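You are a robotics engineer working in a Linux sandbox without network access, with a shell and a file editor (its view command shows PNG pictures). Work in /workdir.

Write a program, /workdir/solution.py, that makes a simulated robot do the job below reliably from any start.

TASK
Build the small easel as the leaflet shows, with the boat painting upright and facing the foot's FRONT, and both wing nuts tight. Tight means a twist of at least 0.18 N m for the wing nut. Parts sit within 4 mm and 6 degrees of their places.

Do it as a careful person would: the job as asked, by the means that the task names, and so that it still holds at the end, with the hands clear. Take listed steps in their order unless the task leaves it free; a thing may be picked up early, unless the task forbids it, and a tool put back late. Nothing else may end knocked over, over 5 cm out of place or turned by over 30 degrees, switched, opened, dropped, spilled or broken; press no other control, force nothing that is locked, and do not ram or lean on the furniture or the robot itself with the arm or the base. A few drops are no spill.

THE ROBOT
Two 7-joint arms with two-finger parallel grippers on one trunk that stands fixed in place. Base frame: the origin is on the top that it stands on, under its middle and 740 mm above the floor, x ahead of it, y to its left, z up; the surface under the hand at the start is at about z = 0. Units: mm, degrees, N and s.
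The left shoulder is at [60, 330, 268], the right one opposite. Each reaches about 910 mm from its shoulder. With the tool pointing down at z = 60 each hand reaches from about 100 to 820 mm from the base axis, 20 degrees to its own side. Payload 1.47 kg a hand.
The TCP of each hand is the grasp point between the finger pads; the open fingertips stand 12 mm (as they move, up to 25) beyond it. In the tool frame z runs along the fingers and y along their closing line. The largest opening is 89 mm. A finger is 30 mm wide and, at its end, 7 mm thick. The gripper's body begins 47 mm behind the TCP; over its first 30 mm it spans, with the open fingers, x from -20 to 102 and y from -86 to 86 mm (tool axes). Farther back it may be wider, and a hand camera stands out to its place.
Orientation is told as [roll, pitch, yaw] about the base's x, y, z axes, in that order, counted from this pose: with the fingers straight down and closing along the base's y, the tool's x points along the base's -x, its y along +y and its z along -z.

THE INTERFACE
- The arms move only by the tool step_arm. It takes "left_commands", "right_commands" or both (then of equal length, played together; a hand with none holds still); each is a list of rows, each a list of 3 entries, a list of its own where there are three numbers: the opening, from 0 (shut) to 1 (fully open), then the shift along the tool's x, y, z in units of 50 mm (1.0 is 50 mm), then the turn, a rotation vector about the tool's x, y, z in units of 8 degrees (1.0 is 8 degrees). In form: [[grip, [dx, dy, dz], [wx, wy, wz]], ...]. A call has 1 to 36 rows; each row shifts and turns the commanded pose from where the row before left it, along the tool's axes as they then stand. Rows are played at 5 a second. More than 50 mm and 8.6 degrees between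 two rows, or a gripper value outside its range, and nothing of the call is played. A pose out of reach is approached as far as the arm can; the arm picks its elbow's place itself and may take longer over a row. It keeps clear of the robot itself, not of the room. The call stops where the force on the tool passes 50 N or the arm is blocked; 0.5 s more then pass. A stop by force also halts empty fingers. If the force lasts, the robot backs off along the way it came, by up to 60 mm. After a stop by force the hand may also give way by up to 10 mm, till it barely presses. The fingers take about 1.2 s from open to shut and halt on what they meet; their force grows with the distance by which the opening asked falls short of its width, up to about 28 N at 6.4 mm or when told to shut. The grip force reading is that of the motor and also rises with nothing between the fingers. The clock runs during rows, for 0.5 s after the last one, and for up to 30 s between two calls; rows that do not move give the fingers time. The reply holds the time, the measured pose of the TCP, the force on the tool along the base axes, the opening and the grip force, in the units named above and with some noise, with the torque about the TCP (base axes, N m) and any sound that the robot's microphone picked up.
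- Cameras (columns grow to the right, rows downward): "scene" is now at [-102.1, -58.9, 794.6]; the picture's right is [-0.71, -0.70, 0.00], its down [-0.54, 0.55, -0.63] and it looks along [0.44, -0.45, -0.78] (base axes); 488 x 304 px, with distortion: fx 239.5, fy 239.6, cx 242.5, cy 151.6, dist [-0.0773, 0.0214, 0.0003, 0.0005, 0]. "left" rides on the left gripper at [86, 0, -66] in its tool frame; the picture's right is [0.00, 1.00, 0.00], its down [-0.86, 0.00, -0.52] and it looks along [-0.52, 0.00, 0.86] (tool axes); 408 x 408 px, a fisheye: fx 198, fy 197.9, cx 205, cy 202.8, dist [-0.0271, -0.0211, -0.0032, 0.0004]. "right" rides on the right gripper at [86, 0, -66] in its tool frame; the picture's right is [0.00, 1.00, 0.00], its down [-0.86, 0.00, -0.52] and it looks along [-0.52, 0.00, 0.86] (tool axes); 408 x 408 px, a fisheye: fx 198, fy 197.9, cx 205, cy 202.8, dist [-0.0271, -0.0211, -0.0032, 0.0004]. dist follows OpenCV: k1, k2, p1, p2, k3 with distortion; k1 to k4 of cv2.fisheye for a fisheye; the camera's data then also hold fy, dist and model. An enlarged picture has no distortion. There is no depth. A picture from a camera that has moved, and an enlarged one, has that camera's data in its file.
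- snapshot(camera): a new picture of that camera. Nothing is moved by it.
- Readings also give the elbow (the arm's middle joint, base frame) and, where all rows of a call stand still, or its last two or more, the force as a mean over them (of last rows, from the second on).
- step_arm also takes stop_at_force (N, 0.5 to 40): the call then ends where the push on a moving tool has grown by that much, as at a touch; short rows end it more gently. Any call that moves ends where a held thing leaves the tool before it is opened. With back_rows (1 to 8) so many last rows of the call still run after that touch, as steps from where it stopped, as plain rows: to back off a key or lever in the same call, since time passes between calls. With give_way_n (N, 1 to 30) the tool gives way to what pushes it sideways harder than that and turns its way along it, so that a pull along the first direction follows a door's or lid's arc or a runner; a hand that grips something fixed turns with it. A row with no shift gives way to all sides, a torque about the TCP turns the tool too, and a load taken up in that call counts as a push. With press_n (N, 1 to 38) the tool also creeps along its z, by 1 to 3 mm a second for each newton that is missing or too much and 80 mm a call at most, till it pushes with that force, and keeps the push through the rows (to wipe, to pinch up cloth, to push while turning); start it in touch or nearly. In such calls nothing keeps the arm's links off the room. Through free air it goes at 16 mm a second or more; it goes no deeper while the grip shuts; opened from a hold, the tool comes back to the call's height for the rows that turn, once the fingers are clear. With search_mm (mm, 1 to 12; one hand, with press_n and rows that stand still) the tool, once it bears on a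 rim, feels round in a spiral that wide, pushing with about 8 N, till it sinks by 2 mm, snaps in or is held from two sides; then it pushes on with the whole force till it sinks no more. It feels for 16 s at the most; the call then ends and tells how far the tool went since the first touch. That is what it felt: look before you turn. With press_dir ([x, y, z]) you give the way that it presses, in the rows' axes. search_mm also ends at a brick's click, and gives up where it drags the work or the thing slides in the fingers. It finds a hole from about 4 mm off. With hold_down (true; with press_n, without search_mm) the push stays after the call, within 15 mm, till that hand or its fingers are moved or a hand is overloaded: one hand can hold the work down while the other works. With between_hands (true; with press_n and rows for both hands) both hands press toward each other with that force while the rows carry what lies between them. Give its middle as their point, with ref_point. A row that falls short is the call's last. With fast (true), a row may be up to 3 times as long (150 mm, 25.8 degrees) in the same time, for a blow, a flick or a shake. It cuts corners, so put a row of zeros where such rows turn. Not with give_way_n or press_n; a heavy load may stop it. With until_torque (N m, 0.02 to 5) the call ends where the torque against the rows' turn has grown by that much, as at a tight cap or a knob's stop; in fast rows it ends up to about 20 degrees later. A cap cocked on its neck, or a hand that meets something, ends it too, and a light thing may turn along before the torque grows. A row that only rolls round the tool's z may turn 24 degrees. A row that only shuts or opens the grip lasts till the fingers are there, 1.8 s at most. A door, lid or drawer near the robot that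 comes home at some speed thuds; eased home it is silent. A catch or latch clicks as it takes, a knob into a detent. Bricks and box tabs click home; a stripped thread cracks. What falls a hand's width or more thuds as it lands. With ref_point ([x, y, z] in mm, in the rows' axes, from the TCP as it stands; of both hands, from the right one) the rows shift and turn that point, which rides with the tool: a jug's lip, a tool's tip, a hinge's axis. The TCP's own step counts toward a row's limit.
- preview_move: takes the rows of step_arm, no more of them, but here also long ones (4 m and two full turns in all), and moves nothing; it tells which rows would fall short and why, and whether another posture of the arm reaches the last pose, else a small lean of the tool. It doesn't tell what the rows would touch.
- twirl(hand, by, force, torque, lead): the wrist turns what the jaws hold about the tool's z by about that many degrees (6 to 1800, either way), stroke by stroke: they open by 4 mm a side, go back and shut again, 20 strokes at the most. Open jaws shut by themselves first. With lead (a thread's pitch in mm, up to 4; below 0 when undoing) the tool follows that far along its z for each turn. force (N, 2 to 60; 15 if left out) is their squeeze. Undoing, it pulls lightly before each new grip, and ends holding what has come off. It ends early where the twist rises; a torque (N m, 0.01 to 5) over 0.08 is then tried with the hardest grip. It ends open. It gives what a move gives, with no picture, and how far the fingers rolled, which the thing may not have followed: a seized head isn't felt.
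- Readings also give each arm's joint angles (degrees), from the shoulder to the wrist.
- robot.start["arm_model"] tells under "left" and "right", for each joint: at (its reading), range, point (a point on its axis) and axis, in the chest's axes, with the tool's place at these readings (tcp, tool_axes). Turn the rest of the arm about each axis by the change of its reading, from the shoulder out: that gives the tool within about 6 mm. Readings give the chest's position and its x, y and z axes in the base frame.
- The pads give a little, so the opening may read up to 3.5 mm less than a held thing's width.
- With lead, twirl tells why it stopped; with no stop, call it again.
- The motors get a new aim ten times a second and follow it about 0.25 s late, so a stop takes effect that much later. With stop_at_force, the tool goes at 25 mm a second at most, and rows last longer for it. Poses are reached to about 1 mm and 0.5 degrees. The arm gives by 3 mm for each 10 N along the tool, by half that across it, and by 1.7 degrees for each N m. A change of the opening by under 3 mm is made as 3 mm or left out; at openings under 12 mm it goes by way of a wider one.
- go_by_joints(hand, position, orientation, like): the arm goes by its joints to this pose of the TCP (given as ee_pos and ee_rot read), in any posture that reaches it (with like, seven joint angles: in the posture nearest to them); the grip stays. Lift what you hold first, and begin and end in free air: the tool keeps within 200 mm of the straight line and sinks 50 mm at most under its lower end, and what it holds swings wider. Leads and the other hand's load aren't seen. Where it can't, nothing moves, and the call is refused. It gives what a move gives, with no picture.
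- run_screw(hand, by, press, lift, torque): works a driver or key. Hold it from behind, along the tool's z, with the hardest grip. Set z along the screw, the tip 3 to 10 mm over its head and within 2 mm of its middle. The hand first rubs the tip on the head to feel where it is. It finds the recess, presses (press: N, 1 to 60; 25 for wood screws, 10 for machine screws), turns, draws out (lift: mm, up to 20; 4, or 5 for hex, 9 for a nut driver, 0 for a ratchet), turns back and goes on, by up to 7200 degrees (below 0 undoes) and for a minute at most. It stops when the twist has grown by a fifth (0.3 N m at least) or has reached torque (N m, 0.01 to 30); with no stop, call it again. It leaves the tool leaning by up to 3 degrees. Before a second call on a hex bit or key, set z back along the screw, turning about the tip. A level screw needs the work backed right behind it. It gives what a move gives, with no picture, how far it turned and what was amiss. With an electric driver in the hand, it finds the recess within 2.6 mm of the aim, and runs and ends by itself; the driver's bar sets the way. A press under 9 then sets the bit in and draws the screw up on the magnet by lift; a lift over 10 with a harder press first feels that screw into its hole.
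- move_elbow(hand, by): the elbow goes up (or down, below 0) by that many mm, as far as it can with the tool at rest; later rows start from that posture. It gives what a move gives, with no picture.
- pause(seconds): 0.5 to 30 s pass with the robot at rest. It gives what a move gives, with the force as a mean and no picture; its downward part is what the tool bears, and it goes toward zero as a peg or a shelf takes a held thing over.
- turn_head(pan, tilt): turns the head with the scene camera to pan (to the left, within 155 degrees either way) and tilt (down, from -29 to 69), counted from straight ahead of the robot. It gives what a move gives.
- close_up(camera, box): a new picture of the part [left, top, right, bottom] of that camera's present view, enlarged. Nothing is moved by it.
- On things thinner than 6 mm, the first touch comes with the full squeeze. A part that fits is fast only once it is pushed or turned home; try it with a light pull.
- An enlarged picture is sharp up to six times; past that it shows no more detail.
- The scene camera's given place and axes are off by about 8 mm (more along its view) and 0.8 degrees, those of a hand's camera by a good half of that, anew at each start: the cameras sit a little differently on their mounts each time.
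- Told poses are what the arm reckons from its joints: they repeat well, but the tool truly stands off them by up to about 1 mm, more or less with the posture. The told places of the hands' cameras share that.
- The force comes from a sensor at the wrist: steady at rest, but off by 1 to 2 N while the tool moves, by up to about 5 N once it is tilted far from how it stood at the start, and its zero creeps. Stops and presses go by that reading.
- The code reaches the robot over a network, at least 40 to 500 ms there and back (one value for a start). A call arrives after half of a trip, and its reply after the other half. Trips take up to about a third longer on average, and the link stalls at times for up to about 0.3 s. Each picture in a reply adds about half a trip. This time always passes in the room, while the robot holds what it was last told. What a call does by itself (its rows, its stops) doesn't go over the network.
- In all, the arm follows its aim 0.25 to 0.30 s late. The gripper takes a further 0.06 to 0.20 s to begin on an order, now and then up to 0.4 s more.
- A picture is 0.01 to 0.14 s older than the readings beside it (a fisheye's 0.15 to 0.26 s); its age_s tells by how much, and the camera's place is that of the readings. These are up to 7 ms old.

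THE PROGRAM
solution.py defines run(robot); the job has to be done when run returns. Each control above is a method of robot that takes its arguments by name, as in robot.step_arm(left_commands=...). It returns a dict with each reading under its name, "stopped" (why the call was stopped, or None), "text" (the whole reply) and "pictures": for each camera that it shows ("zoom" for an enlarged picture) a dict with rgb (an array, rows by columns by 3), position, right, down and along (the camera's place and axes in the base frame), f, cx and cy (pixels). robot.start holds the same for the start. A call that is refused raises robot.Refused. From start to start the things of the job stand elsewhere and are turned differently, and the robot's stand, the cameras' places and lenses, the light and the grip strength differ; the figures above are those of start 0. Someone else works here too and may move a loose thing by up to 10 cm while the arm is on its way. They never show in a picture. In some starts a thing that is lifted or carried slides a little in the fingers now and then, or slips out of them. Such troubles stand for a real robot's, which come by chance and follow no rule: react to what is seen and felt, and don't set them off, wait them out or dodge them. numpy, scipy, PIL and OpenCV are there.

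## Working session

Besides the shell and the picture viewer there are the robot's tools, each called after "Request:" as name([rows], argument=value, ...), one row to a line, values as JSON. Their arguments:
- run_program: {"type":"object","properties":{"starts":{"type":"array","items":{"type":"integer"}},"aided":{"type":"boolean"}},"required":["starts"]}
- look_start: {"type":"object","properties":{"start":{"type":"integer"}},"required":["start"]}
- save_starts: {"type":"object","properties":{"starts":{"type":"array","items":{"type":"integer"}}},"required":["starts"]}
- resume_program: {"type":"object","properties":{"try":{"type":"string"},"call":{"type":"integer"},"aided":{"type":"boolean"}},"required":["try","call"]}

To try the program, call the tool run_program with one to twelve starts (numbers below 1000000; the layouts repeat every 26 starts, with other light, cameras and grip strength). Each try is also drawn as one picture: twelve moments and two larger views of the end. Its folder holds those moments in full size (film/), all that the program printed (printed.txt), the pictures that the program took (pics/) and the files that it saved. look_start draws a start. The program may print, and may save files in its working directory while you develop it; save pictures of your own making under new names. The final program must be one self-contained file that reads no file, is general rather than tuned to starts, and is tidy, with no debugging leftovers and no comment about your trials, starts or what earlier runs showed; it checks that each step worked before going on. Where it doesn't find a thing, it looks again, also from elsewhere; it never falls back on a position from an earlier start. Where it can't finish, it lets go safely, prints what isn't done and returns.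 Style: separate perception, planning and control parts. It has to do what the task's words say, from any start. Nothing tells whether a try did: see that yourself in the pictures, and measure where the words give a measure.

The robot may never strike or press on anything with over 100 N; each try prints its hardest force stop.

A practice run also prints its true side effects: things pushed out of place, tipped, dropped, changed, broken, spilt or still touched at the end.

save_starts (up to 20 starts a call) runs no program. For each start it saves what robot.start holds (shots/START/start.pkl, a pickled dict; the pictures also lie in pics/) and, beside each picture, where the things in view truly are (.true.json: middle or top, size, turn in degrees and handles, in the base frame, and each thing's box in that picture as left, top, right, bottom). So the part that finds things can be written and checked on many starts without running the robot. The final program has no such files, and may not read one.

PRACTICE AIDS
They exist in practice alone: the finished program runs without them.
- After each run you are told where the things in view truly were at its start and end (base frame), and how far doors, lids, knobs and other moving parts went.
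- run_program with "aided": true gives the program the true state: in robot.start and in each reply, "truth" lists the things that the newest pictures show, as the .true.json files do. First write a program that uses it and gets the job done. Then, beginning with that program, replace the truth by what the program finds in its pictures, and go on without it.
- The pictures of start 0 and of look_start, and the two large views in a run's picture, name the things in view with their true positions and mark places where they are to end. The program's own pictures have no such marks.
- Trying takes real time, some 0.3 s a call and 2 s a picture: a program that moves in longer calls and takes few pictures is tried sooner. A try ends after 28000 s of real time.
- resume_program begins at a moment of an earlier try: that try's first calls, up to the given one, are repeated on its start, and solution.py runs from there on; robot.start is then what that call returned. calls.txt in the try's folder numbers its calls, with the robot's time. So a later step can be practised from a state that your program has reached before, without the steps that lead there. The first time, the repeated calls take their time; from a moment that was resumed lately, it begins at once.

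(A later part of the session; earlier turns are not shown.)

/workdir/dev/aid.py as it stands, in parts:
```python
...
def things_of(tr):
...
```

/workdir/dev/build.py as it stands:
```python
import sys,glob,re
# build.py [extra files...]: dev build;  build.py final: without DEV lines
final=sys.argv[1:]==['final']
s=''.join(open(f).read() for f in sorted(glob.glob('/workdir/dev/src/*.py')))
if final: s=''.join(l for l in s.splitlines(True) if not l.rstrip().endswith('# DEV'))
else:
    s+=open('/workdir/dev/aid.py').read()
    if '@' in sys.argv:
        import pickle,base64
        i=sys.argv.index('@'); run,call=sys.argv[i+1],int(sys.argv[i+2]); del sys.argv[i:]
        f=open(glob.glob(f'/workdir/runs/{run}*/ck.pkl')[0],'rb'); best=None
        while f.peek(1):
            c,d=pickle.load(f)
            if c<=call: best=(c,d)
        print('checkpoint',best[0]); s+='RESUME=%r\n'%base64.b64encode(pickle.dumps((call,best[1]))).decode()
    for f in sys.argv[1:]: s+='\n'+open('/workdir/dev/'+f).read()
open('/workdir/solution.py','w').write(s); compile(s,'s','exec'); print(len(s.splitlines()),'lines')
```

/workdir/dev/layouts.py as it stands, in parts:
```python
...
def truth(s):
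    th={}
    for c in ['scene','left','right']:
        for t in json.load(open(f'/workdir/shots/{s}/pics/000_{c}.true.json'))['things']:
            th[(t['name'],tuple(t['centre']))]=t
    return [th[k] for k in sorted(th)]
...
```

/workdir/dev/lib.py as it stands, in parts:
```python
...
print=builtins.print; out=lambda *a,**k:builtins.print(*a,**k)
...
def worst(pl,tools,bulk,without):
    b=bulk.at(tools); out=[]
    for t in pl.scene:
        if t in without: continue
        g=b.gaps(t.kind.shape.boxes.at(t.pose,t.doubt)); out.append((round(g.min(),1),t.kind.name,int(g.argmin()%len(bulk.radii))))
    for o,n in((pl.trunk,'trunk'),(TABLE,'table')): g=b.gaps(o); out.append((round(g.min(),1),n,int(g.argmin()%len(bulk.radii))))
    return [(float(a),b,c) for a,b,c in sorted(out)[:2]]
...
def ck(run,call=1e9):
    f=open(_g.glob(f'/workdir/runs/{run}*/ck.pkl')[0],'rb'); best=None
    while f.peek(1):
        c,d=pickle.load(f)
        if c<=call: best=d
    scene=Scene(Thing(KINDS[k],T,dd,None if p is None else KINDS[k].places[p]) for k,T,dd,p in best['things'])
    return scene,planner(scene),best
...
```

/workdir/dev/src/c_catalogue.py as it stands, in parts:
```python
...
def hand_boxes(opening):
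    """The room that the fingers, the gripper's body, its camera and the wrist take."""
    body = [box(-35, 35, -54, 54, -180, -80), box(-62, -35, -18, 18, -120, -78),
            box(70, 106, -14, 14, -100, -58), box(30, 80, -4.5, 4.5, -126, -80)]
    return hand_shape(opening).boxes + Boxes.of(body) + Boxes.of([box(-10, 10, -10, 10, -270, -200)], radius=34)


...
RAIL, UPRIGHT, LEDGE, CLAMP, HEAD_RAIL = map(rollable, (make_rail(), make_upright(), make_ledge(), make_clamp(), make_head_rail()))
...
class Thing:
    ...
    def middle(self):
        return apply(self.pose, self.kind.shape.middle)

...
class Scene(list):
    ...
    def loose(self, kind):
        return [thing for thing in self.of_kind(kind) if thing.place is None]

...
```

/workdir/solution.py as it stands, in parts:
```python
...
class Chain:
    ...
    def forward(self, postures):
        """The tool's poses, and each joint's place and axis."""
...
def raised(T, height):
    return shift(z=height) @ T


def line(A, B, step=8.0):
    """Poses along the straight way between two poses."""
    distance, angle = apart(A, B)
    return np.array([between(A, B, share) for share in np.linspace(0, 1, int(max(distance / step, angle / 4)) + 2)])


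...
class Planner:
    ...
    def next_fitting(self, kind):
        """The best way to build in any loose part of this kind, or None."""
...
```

```bash
cd /workdir/dev; sed -n '/^\[500\]/,$p' ../runs/052_start142/log.txt | grep -vE "^    \[|stroke|tighten" | cut -c1-170 | head -90; tail -30 ../runs/052_start142/printed.txt | cut -c1-200
```

```text
[500] plan painting 1.0 1.62 38 [  31.  -29.    0.  151.    0.   58. -119.] [  12.   20.    0.   94.    0.   66. -114.]
[507] sight#49 painting sup 0.91 n 198 [ 0.17 -0.5  -0.17  0.01  0.01 -0.11]
[513] sight#50 painting sup 0.94 n 120 [ 0.04  0.24 -0.19 -0.01 -0.02  0.11]
[515] closed 16.0 [-0.3 -0.1 -0.2] [-0.86 -0.44 -0.09  0.1  -0.1   0.21]
[529] socket#51 ledge sup 1.00 n 382 [ 0.28 -0.69  0.3  -0.05  0.03  0.02]
[531] SLID#52 painting sup 1.00 n 69 [-0.74 -0.6   1.16 -0.16  0.17 -0.12]
[536] down [-0.52 -0.58  4.65 -0.16  0.13 -0.03] [-0.2 -0.2 -1.3] [ 0.04 -0.01  0.02] True
[539] SLID#53 painting sup 0.99 n 74 [-0.48  0.07  3.37  0.06  1.3  -0.01]
[543] down [-0.57 -1.28 -0.45  0.   -0.07  0.38] [-1.3 -1.1  3.9] [0.15 0.25 0.01] False
[546] hold#54 painting sup 1.00 n 74 [-0.17 -0.25 -0.02  0.07  0.17 -0.08]
[551] sight#55 painting sup 0.98 n 204 [ 0.    0.6  -0.07  0.    0.    0.61]
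[551] confirm True 0.61 0.61
[551] plan canvas clamp 0.0 0.26 68 [ 25.  25.   0. 108.   0.  46. -15.] [ 9. 13.  0. 90.  0. 77. 63.]
[558] sight#56 canvas clamp sup 1.00 n 312 [-0.68  0.31 -0.35  0.05 -0.05 -0.03]
[564] sight#57 canvas clamp sup 1.00 n 173 [-0.02 -0.16 -0.12  0.02 -0.02  0.04]
[566] closed 46.1 [ 0.  -0.2 -0.1] [ 0.7  -0.07 -0.64 -0.1   0.    0.03]
[579] socket#58 upright sup 0.97 n 241 [-2.33  2.09  0.24 -0.05  0.08 -0.5 ]
[579] socket#59 upright sup 0.99 n 162 [-1.56  1.74  0.6   0.01  0.13  0.26]
[581] SLID#60 canvas clamp sup 0.98 n 102 [ 0.66  0.12  4.37 -0.04  0.74 -0.15]
[586] down [-0.95 -1.22 -1.19 -0.06  0.44 -0.2 ] [-0.3 -0.5  2.3] [-0.05 -0.04  0.03] False
[589] hold#61 canvas clamp sup 0.89 n 73 [-0.04  0.12  0.1   0.02 -0.03 -0.09]
[594] sight#62 canvas clamp sup 0.97 n 286 [ 0.42  0.29 -0.21 -0.01 -0.01 -0.11]
[594] confirm True 0.55 0.11
[594] plan head rail 0.0 0.14 46 [10. 54.  0. 60.  0. 66. 57.] [ 8. 11.  0. 92.  0. 76. 62.]
[602] sight#63 head rail sup 1.00 n 296 [ 0.18  0.05 -0.36 -0.03 -0.02 -0.05]
[608] sight#64 head rail sup 1.00 n 148 [-0.37  0.18 -0.18  0.02  0.02 -0.01]
[610] closed 23.9 [ 0.  -0.3  0. ] [ 0.17 -0.65  0.1   0.    0.09 -0.02]
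[622] socket#65 upright sup 0.99 n 224 [0.07 0.06 0.16 0.04 0.   0.12]
[622] socket#66 upright sup 0.97 n 225 [-0.5   0.28 -0.09  0.08 -0.03  0.15]
[624] SLID#67 head rail sup 1.00 n 75 [-0.07  0.4   2.57 -0.    0.78 -0.16]
resync 1.2 0.35
[631] down [-1.07 -0.28 -1.23 -0.1   0.58 -0.33] [-0.2 -0.2  3.9] [-0.19 -0.12  0.01] False
[634] hold#68 head rail sup 0.98 n 67 [ 0.5  -0.06  0.04  0.   -0.05 -0.04]
[639] sight#69 head rail sup 0.97 n 267 [ 0.45 -0.38 -0.38 -0.03 -0.02 -0.04]
[639] confirm True 0.7 0.05
[639] plan wing nut 0.0 0.14 26 [-17.  31.   0.  97.   0.  51. -77.] [ 15.   5.   0.  98.   0.  76. -91.]
[645] sight#70 wing nut sup 0.94 n 289 [ 0.28 -0.06 -0.04 -0.    0.    0.05]
[651] sight#71 wing nut sup 1.00 n 153 [-0.11 -0.13 -0.12  0.01  0.   -0.08]
[653] closed 4.1 [-0.5 -0.3 -0.3] [ 0.59 -0.1  -0.28  0.1  -0.11  0.06]
[663] socket#72 upright sup 0.98 n 88 [ 0.45 -0.17 -0.98 -0.04 -0.12 -0.28]
[665] hold#73 wing nut sup 0.98 n 63 [-0.3  -0.57 -0.08  0.01  0.05  0.  ]
[670] down [ 0.2  -0.49  0.91  0.01 -0.05 -0.09] [ 0.2 -0.6 -0.4] [ 0.02 -0.03  0.03] True
[671] hold#74 wing nut sup 0.96 n 66 [-0.   -0.38  0.19 -0.02  0.09  0.03]
[751] sight#75 wing nut sup 0.94 n 251 [ 1.33  1.46 -0.13 -0.   -0.   -2.28]
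[751] confirm True 1.98 2.28
[751] plan wing nut 0.0 0.59 26 [ 55.  10.   0. 129.   0.  41. -45.] [  2.  19.   0.  80.   0.  81. -84.]
[759] sight#76 wing nut sup 0.98 n 300 [-0.27 -0.03 -0.07 -0.    0.01  0.12]
[765] sight#77 wing nut sup 1.00 n 150 [-0.14 -0.13 -0.09 -0.01 -0.    0.08]
[767] closed 4.1 [ 0.  -0.8 -0.2] [-0.29  0.39  0.27 -0.01 -0.19  0.12]
[778] socket#78 upright sup 1.00 n 85 [-0.52 -0.93 -0.03  0.05  0.07  0.  ]
[780] hold#79 wing nut sup 0.98 n 64 [-0.04 -0.47  0.07 -0.02  0.08  0.02]
[785] down [ 0.18  0.8  -0.12  0.22  0.08  0.18] [-0.7 -1.   5.4] [0.13 0.05 0.02] False
[788] hold#80 wing nut sup 0.98 n 63 [ 0.27 -0.15  0.37 -0.04  0.03 -0.02]
[870] sight#81 wing nut sup 0.42 n 139 [ 0.22  0.47 -0.01 -0.01  0.   -6.84]
[870] confirm False 0.0 0.0
final back rail 4 0.89 568 [-0.4  0.1 -0.  -0.2 -0.1  0.3] False
final ledge 4 0.9 847 [ 0.2  0.1 -0.   0.  -0.1  0. ] False
final upright 4 0.86 370 [ 0.4  0.  -0.1  0.   0.  -0.6] False
final head rail 4 0.92 576 [-0.3 -0.2  0.2 -0.1 -0.   0.6] False
final upright 4 0.87 385 [-0.  -0.2  0.  -0.1  0.1 -0.3] False
final wing nut 4 0.86 622 [  0.5   0.1  -5.3  -0.    0.  110.4] False
final wing nut 4 0.87 630 [ -0.2   0.   -5.2  -0.    0.  132.1] False
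final canvas clamp 4 0.9 609 [ 0.1 -0.1  0.  -0.1 -0.1 -0.1] False
final painting 4 0.73 351 [-0.6 -0.3  1.2 -0.3  0.1  0.5] False
[882] plan dipper cup 1.0 1.3 59 [-15.   7.   0. 132.  24.  65.  32.] [-12.  35.   0.  88.  33.  65.  66.]
[889] sight#82 dipper cup sup 0.85 n 259 [ 0.78 -0.28 -0.2  -0.   -0.01 -2.01]
[895] sight#83 dipper cup sup 0.94 n 145 [-0.16  0.02  0.25  0.01 -0.   -2.16]
[897] closed 35.6 [-0.2 -0.9  0. ] [ 0.72 -0.9   0.1  -1.22 -0.09 -1.92]
[905] socket#84 ledge sup 0.89 n 139 [ 2.53  0.84  0.23  0.05 -0.04  0.76]
[907] hold#85 dipper cup sup 0.91 n 138 [-0.41 -0.07 -0.07  0.04 -0.04  0.  ]
[912] down [-0.12 -0.68  1.38 -0.25  0.11  0.  ] [ 0.  -0.4  0.5] [ 0.18 -0.01  0.01] True
[913] SLID#86 dipper cup sup 0.77 n 111 [-0.29  0.04  0.08 -0.26  1.55  0.  ]
[918] sight#87 dipper cup sup 0.86 n 224 [-0.65  0.54  0.39  0.01 -0.01 -1.38]
[918] confirm True 0.93 1.38
[918] plan dipper cup 1.0 1.45 59 [ 75.  12.   0. 124.  -3.  74.  -5.] [ 32.  29.   0.  96. -24.  75. -42.]
[928] sight#88 dipper cup sup 0.87 n 263 [-0.27  0.49 -0.14  0.    0.01 -0.  ]
[934] sight#89 dipper cup sup 0.93 n 142 [ 0.31 -0.93 -0.23 -0.02  0.01 -0.71]
[936] closed 34.4 [-0.1 -1.4  0.6] [ 0.84 -0.7  -0.21 -0.53  0.13 -0.7 ]
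[947] socket#90 ledge sup 1.00 n 349 [-0.19 -0.38  0.1  -0.02 -0.04  0.09]
[949] hold#91 dipper cup sup 0.93 n 125 [-0.37 -0.41  0.01 -0.17 -0.12  0.01]
[953] down [ 0.4   0.45 -0.04 -0.03 -0.08 -0.1 ] [-0.1 -1.4  1. ] [0.18 0.03 0.04] True
[954] hold#92 dipper cup sup 0.71 n 104 [ 0.22  0.22  0.01 -0.11 -0.02 -0.01]
[959] sight#93 dipper cup sup 0.82 n 223 [ 0.47  0.51 -0.1   0.01 -0.01  0.23]
[959] confirm True 0.7 0.23
final back rail 4 0.89 560 [-0.4  0.2  0.1 -0.2 -0.1  0.3] False
final ledge 4 0.86 653 [ 0.2  0.3 -0.  -0.1 -0.1  0. ] False
final upright 4 0.87 406 [ 0.6 -0.2 -0.1 -0.1  0.1 -0.4] False
final head rail 4 0.94 590 [-0.2  0.2  0.2 -0.1 -0.   0.8] False
final upright 4 0.93 410 [-0.1  0.2  0.  -0.1  0.1 -0.1] False
final wing nut 4 0.85 617 [  0.7   0.3  -5.2  -0.    0.  110.4] False
[112] Setback: the canvas clamp is not where it was.
[462] Setback: the painting is not between the fingers.
[970] The easel is built, and both wing nuts are tight.
```

```bash
cd /workdir/dev; python - <<'E'
import cv2,numpy as np,glob
ims=[]
for n in (55,58,61,62,65,69,72,75,81):
    im=cv2.imread(glob.glob(f'/workdir/runs/052_start142/n{n:03d}_*.jpg')[0])
    for k in range(min(2,im.shape[1]//im.shape[0])): 
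        t=cv2.resize(im[:,k*im.shape[0]:(k+1)*im.shape[0]],(400,400)); cv2.putText(t,str(n),(5,20),0,.7,(0,0,255),2); ims.append(t)
while len(ims)%4: ims.append(ims[0]*0)
cv2.imwrite('m.png',np.vstack([np.hstack(ims[i:i+4]) for i in range(0,len(ims),4)]))
E
diff <(sed -n '/^def seen_in_place/,/^def leaflet_near/p' ../runs/052_start142/solution.py) /dev/null | head -30
```

```text
1,15d0
< def seen_in_place(part, views, scene, least):
<     """The pose in which the views show a part in its place on the easel, or None if they do not."""
<     kind, seat = part.kind, scene.foot.pose @ part.place
<     guesses, spread, slack = [seat], [1.5, 1.5, 1.5, 0.7, 0.7, 1], 0
<     if kind is NUT:
<         guesses = [shift(z=-THREAD / 2) @ seat @ turn(Z, yaw) for yaw in range(0, 180, 30)]
<         spread, slack = [1.5, 1.5, 2.5, 0.3, 0.3, 15], THREAD / 2
<     fit = max((fit_shape(kind.shape, guess, views, spread, others=scene.around(part)) for guess in guesses), key=lambda fit: fit.merit)
<     off = np.abs(apply(fit.pose, kind.shape.middle) - apply(guesses[0], kind.shape.middle)) - slack * Z
<     backward = kind is PAINTING and picture_faces_front(fit.pose, views, scene) is False
<     print('final', kind.name, len(views), round(fit.support, 2), fit.points, pose_twist(inverse(seat) @ fit.pose).round(1), backward)  # DEV
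<     return fit.pose if fit.support > least and off.max() < 4 and not backward else None
< 
< 
< def leaflet_near(thing, views):
```

View /workdir/dev/m.png

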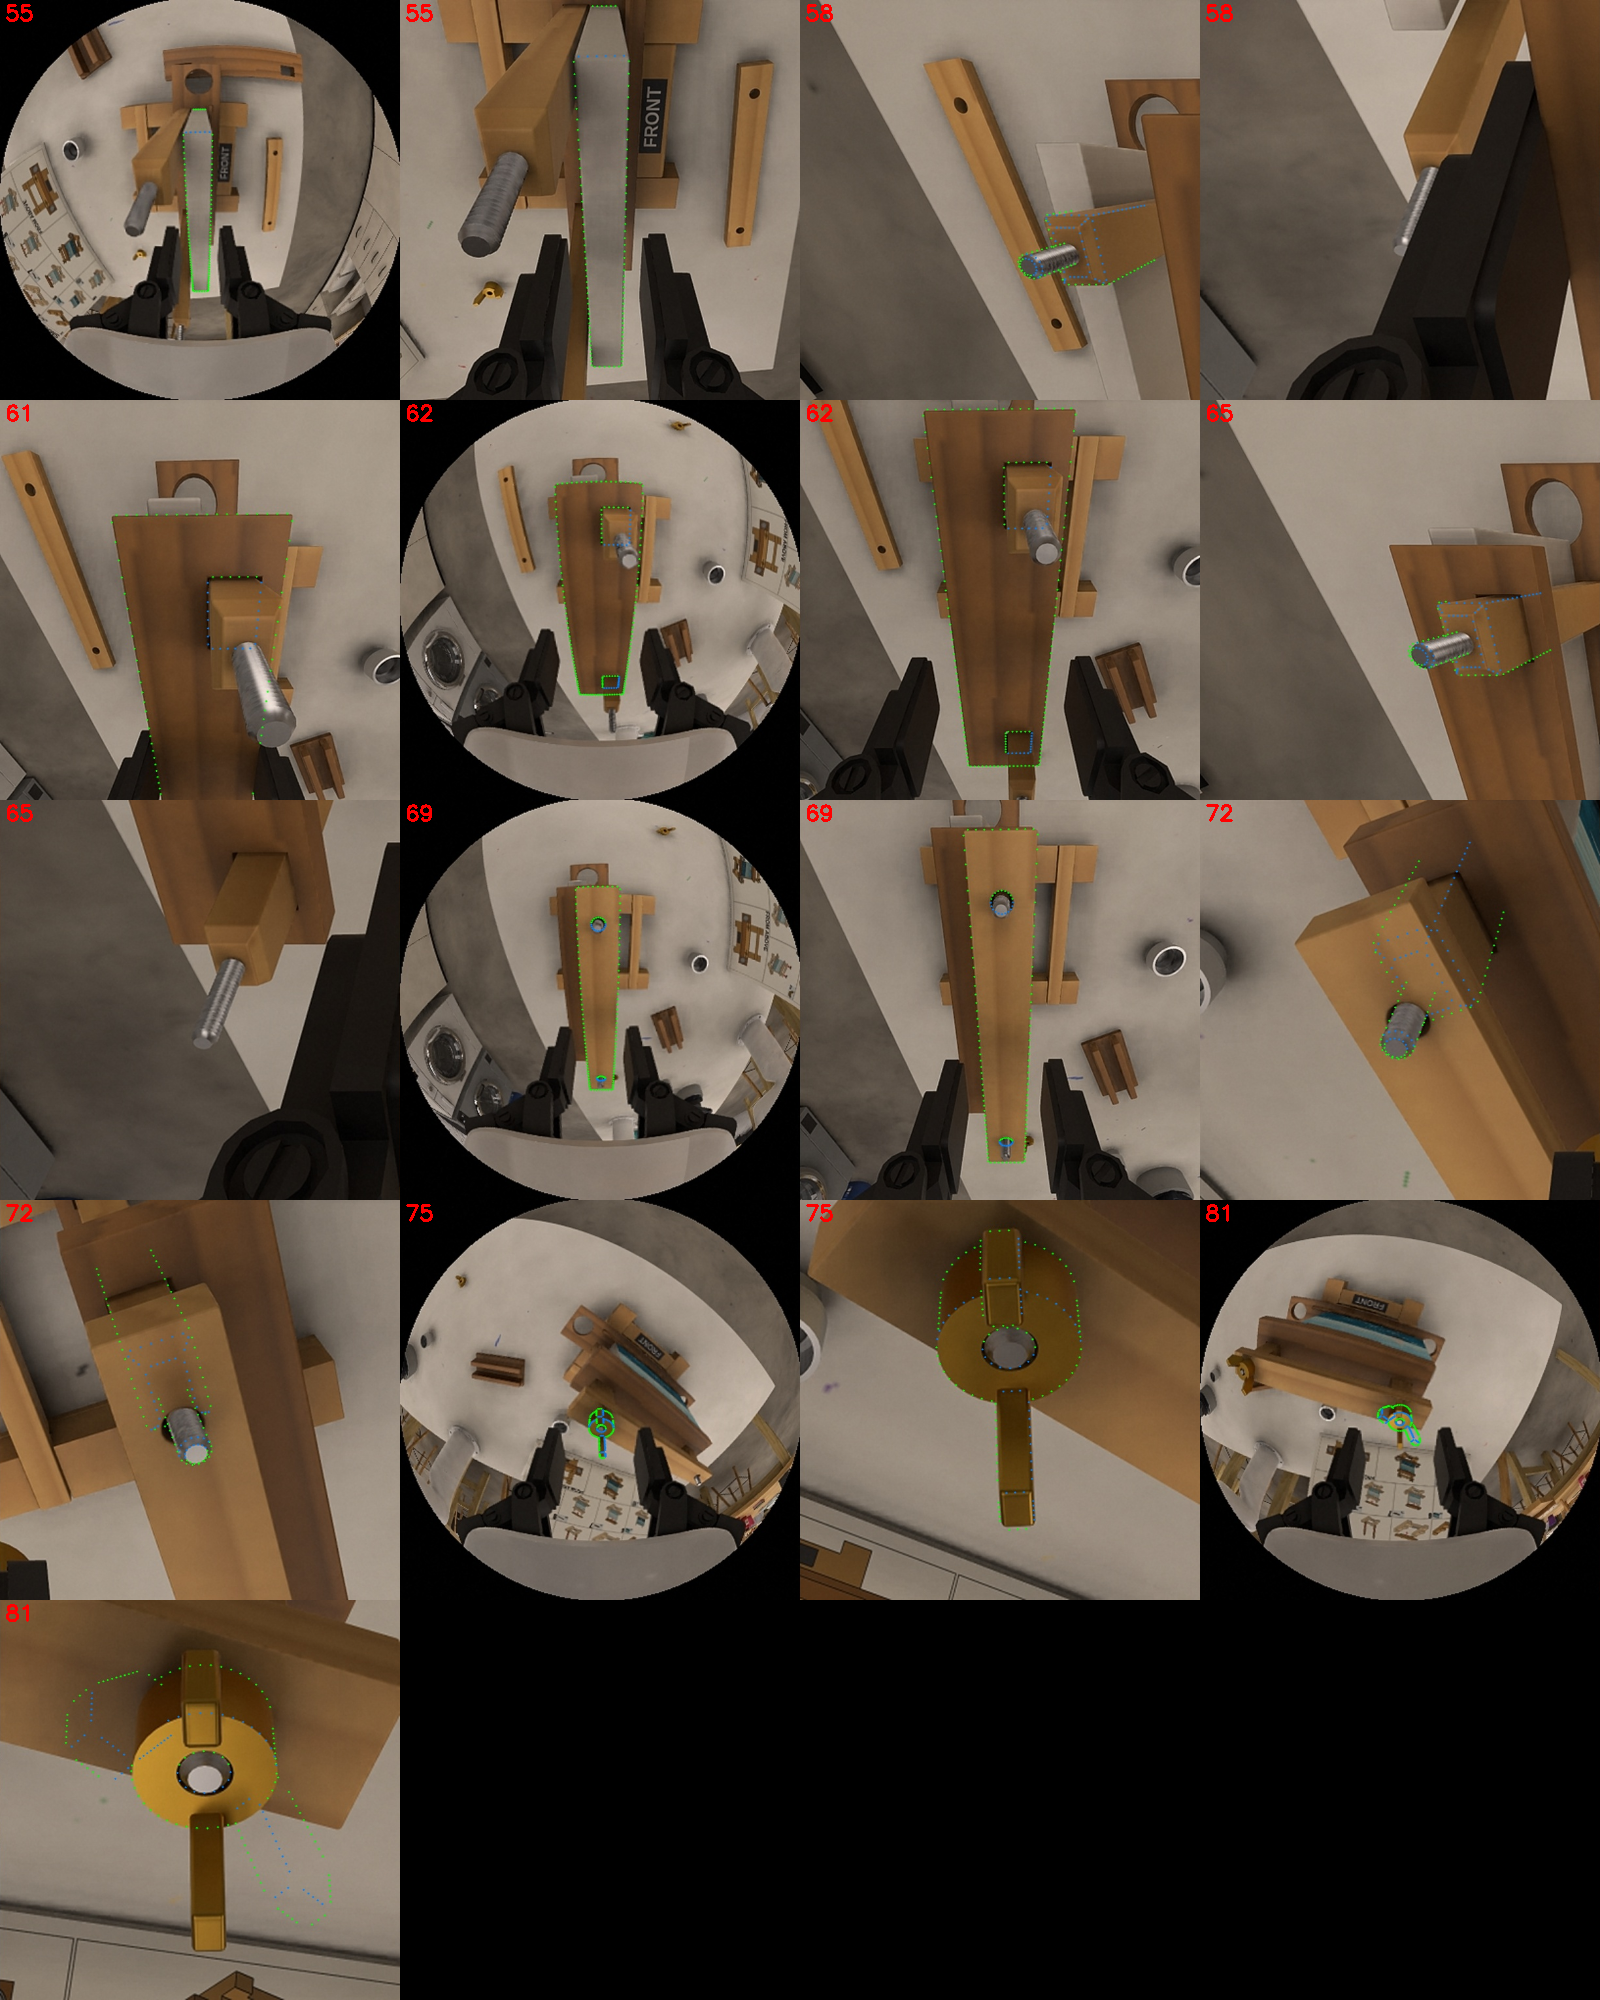

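```bash
cd /workdir/dev; sed -n '/^def hand_boxes/,/^@dataclass/p' ../runs/052_start142/solution.py; sed -n '/^def hand_boxes/,/^@dataclass/p' src/c_catalogue.py; python - <<'E'
from lib import *
scene,pl,c=ck('052_start142',551)
th=scene.loose(CLAMP)[0]
tr=pl.next_fitting(CLAMP); print(tr.hover.round(),tr.cost,tr.grasp.cost)
q=np.array([25,25,0,108,0,46,-15.]); T=pl.chain.forward(q)[0][0]
print(worst(pl,line(T,raised(T,-55)),hand_boxes(68),[th]))
E
```

```text
def hand_boxes(opening):
    """The room that the fingers, the gripper's body, its camera and the wrist take."""
    body = [box(-35, 35, -54, 54, -180, -80), box(-62, -35, -18, 18, -120, -78),
            box(70, 106, -14, 14, -100, -58), box(30, 80, -4.5, 4.5, -126, -80)]
    return hand_shape(opening).boxes + Boxes.of(body) + Boxes.of([box(-10, 10, -10, 10, -270, -200)], radius=34)


@dataclass
def hand_boxes(opening):
    """The room that the fingers, the gripper's body, its camera and the wrist take."""
    body = [box(-35, 35, -54, 54, -180, -80), box(-62, -35, -18, 18, -120, -78),
            box(70, 106, -14, 14, -100, -58), box(30, 80, -4.5, 4.5, -126, -80)]
    return hand_shape(opening).boxes + Boxes.of(body) + Boxes.of([box(-10, 10, -10, 10, -270, -200)], radius=34)


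@dataclass
[ 25.  26.   0. 108.   0.  46. -15.] 8.2600701343712 0.0
[(9.2, 'foot', 1), (12.0, 'painting', 9)]
```

```bash
cd /workdir/dev; time timeout 570 python ts.py 058 056 052 2>&1 | cut -c1-220
```

```text
058_start149 n14 missing []  36s 
058_start150 n14 missing []  38s 
058_start151 n16 missing []  37s    recognise [('dipper cup', 0, 0.6)] -> none;false look [ 606. -820.    0.];   recognise [('dipper cup', 0, 0.6)] -> none;
058_start152 n14 missing []  38s 
058_start153 n18 missing ['back rail']  45s false look [390. -46.   0.];   recognise [('back rail', 0, 0.8)] -> none;   recognise [('back rail', 0, 0.61), ('back rail', 0, 0.61), ('back rail', 0, 0.61)] -> none;false loo
058_start154 n14 missing []  39s 
058_start155 n14 missing []  39s 
058_start157 n14 missing []  38s 
056_start0 n14 missing []  35s 
056_start1 n14 missing []  paint 6.8/0.3 35s 
052_start142 n14 missing []  41s 
052_start143 n14 missing []  40s visit 480;visit 480;visit 480;
052_start144 n15 missing []  38s    recognise [('dipper cup', 0, 0.45)] -> none;
052_start145 n15 missing []  38s    recognise [('dipper cup', 0, 0.78)] -> none;
052_start146 n15 missing []  39s    recognise [('dipper cup', 0, 0.61)] -> none;
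052_start147 n14 missing []  38s 
052_start148 n15 missing []  38s    recognise [('dipper cup', 0, 0.75)] -> none;
052_start156 n14 missing []  38s 
real	5m53.599s
user	11m36.632s
sys	0m4.504s
```

```bash
cd /workdir/dev; python - <<'E'
from lib import *
print([t.middle.round() for t in things_of(truth(153%26)) if t.kind is RAIL])
E
grep -n "def locate" -A14 src/e_search.py; grep -n "weakest" src/*; python build.py
```

```text
[array([388., -52.,  13.])]
166:def locate(thing, views, scene, spread):
167-    """Measure a thing. The sides of a long loose part would also fit if it had been pushed along, so that is tried too."""
168-    fit = measure(thing, views, scene, spread)
169-    if not (thing.kind is PAINTING or thing.kind.ends and thing.place is None and fit.support < 0.96):
170-        return fit
171-    axes = np.roll(fit.pose[:3, :3], -np.ptp(thing.kind.shape.corners, axis=0).argmax(), 1)
172-    pivot, others = pose(apply(fit.pose, thing.kind.shape.middle), axes), scene.around(thing)
173-    pushed = [fit_shape(thing.kind.shape, pose(axes[:, 0] * way) @ fit.pose, views, [14, 1.5, 1.5, 0.5, 1, 1], pivot, others)
174-              for way in (0, -30, 30, -60, 60)]
175-    best = max(pushed, key=lambda fit: fit.support)
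176-    return best if best.support > fit.support + 0.04 and best.points > 0.7 * fit.points and apart(best.pose, fit.pose)[0] > 3 else fit
177-
178-
179-def picture_faces_front(T, views, scene):
180-    """Whether the painting's blue side is the one that this pose takes for its front; None if neither is in sight."""
2756 lines
```

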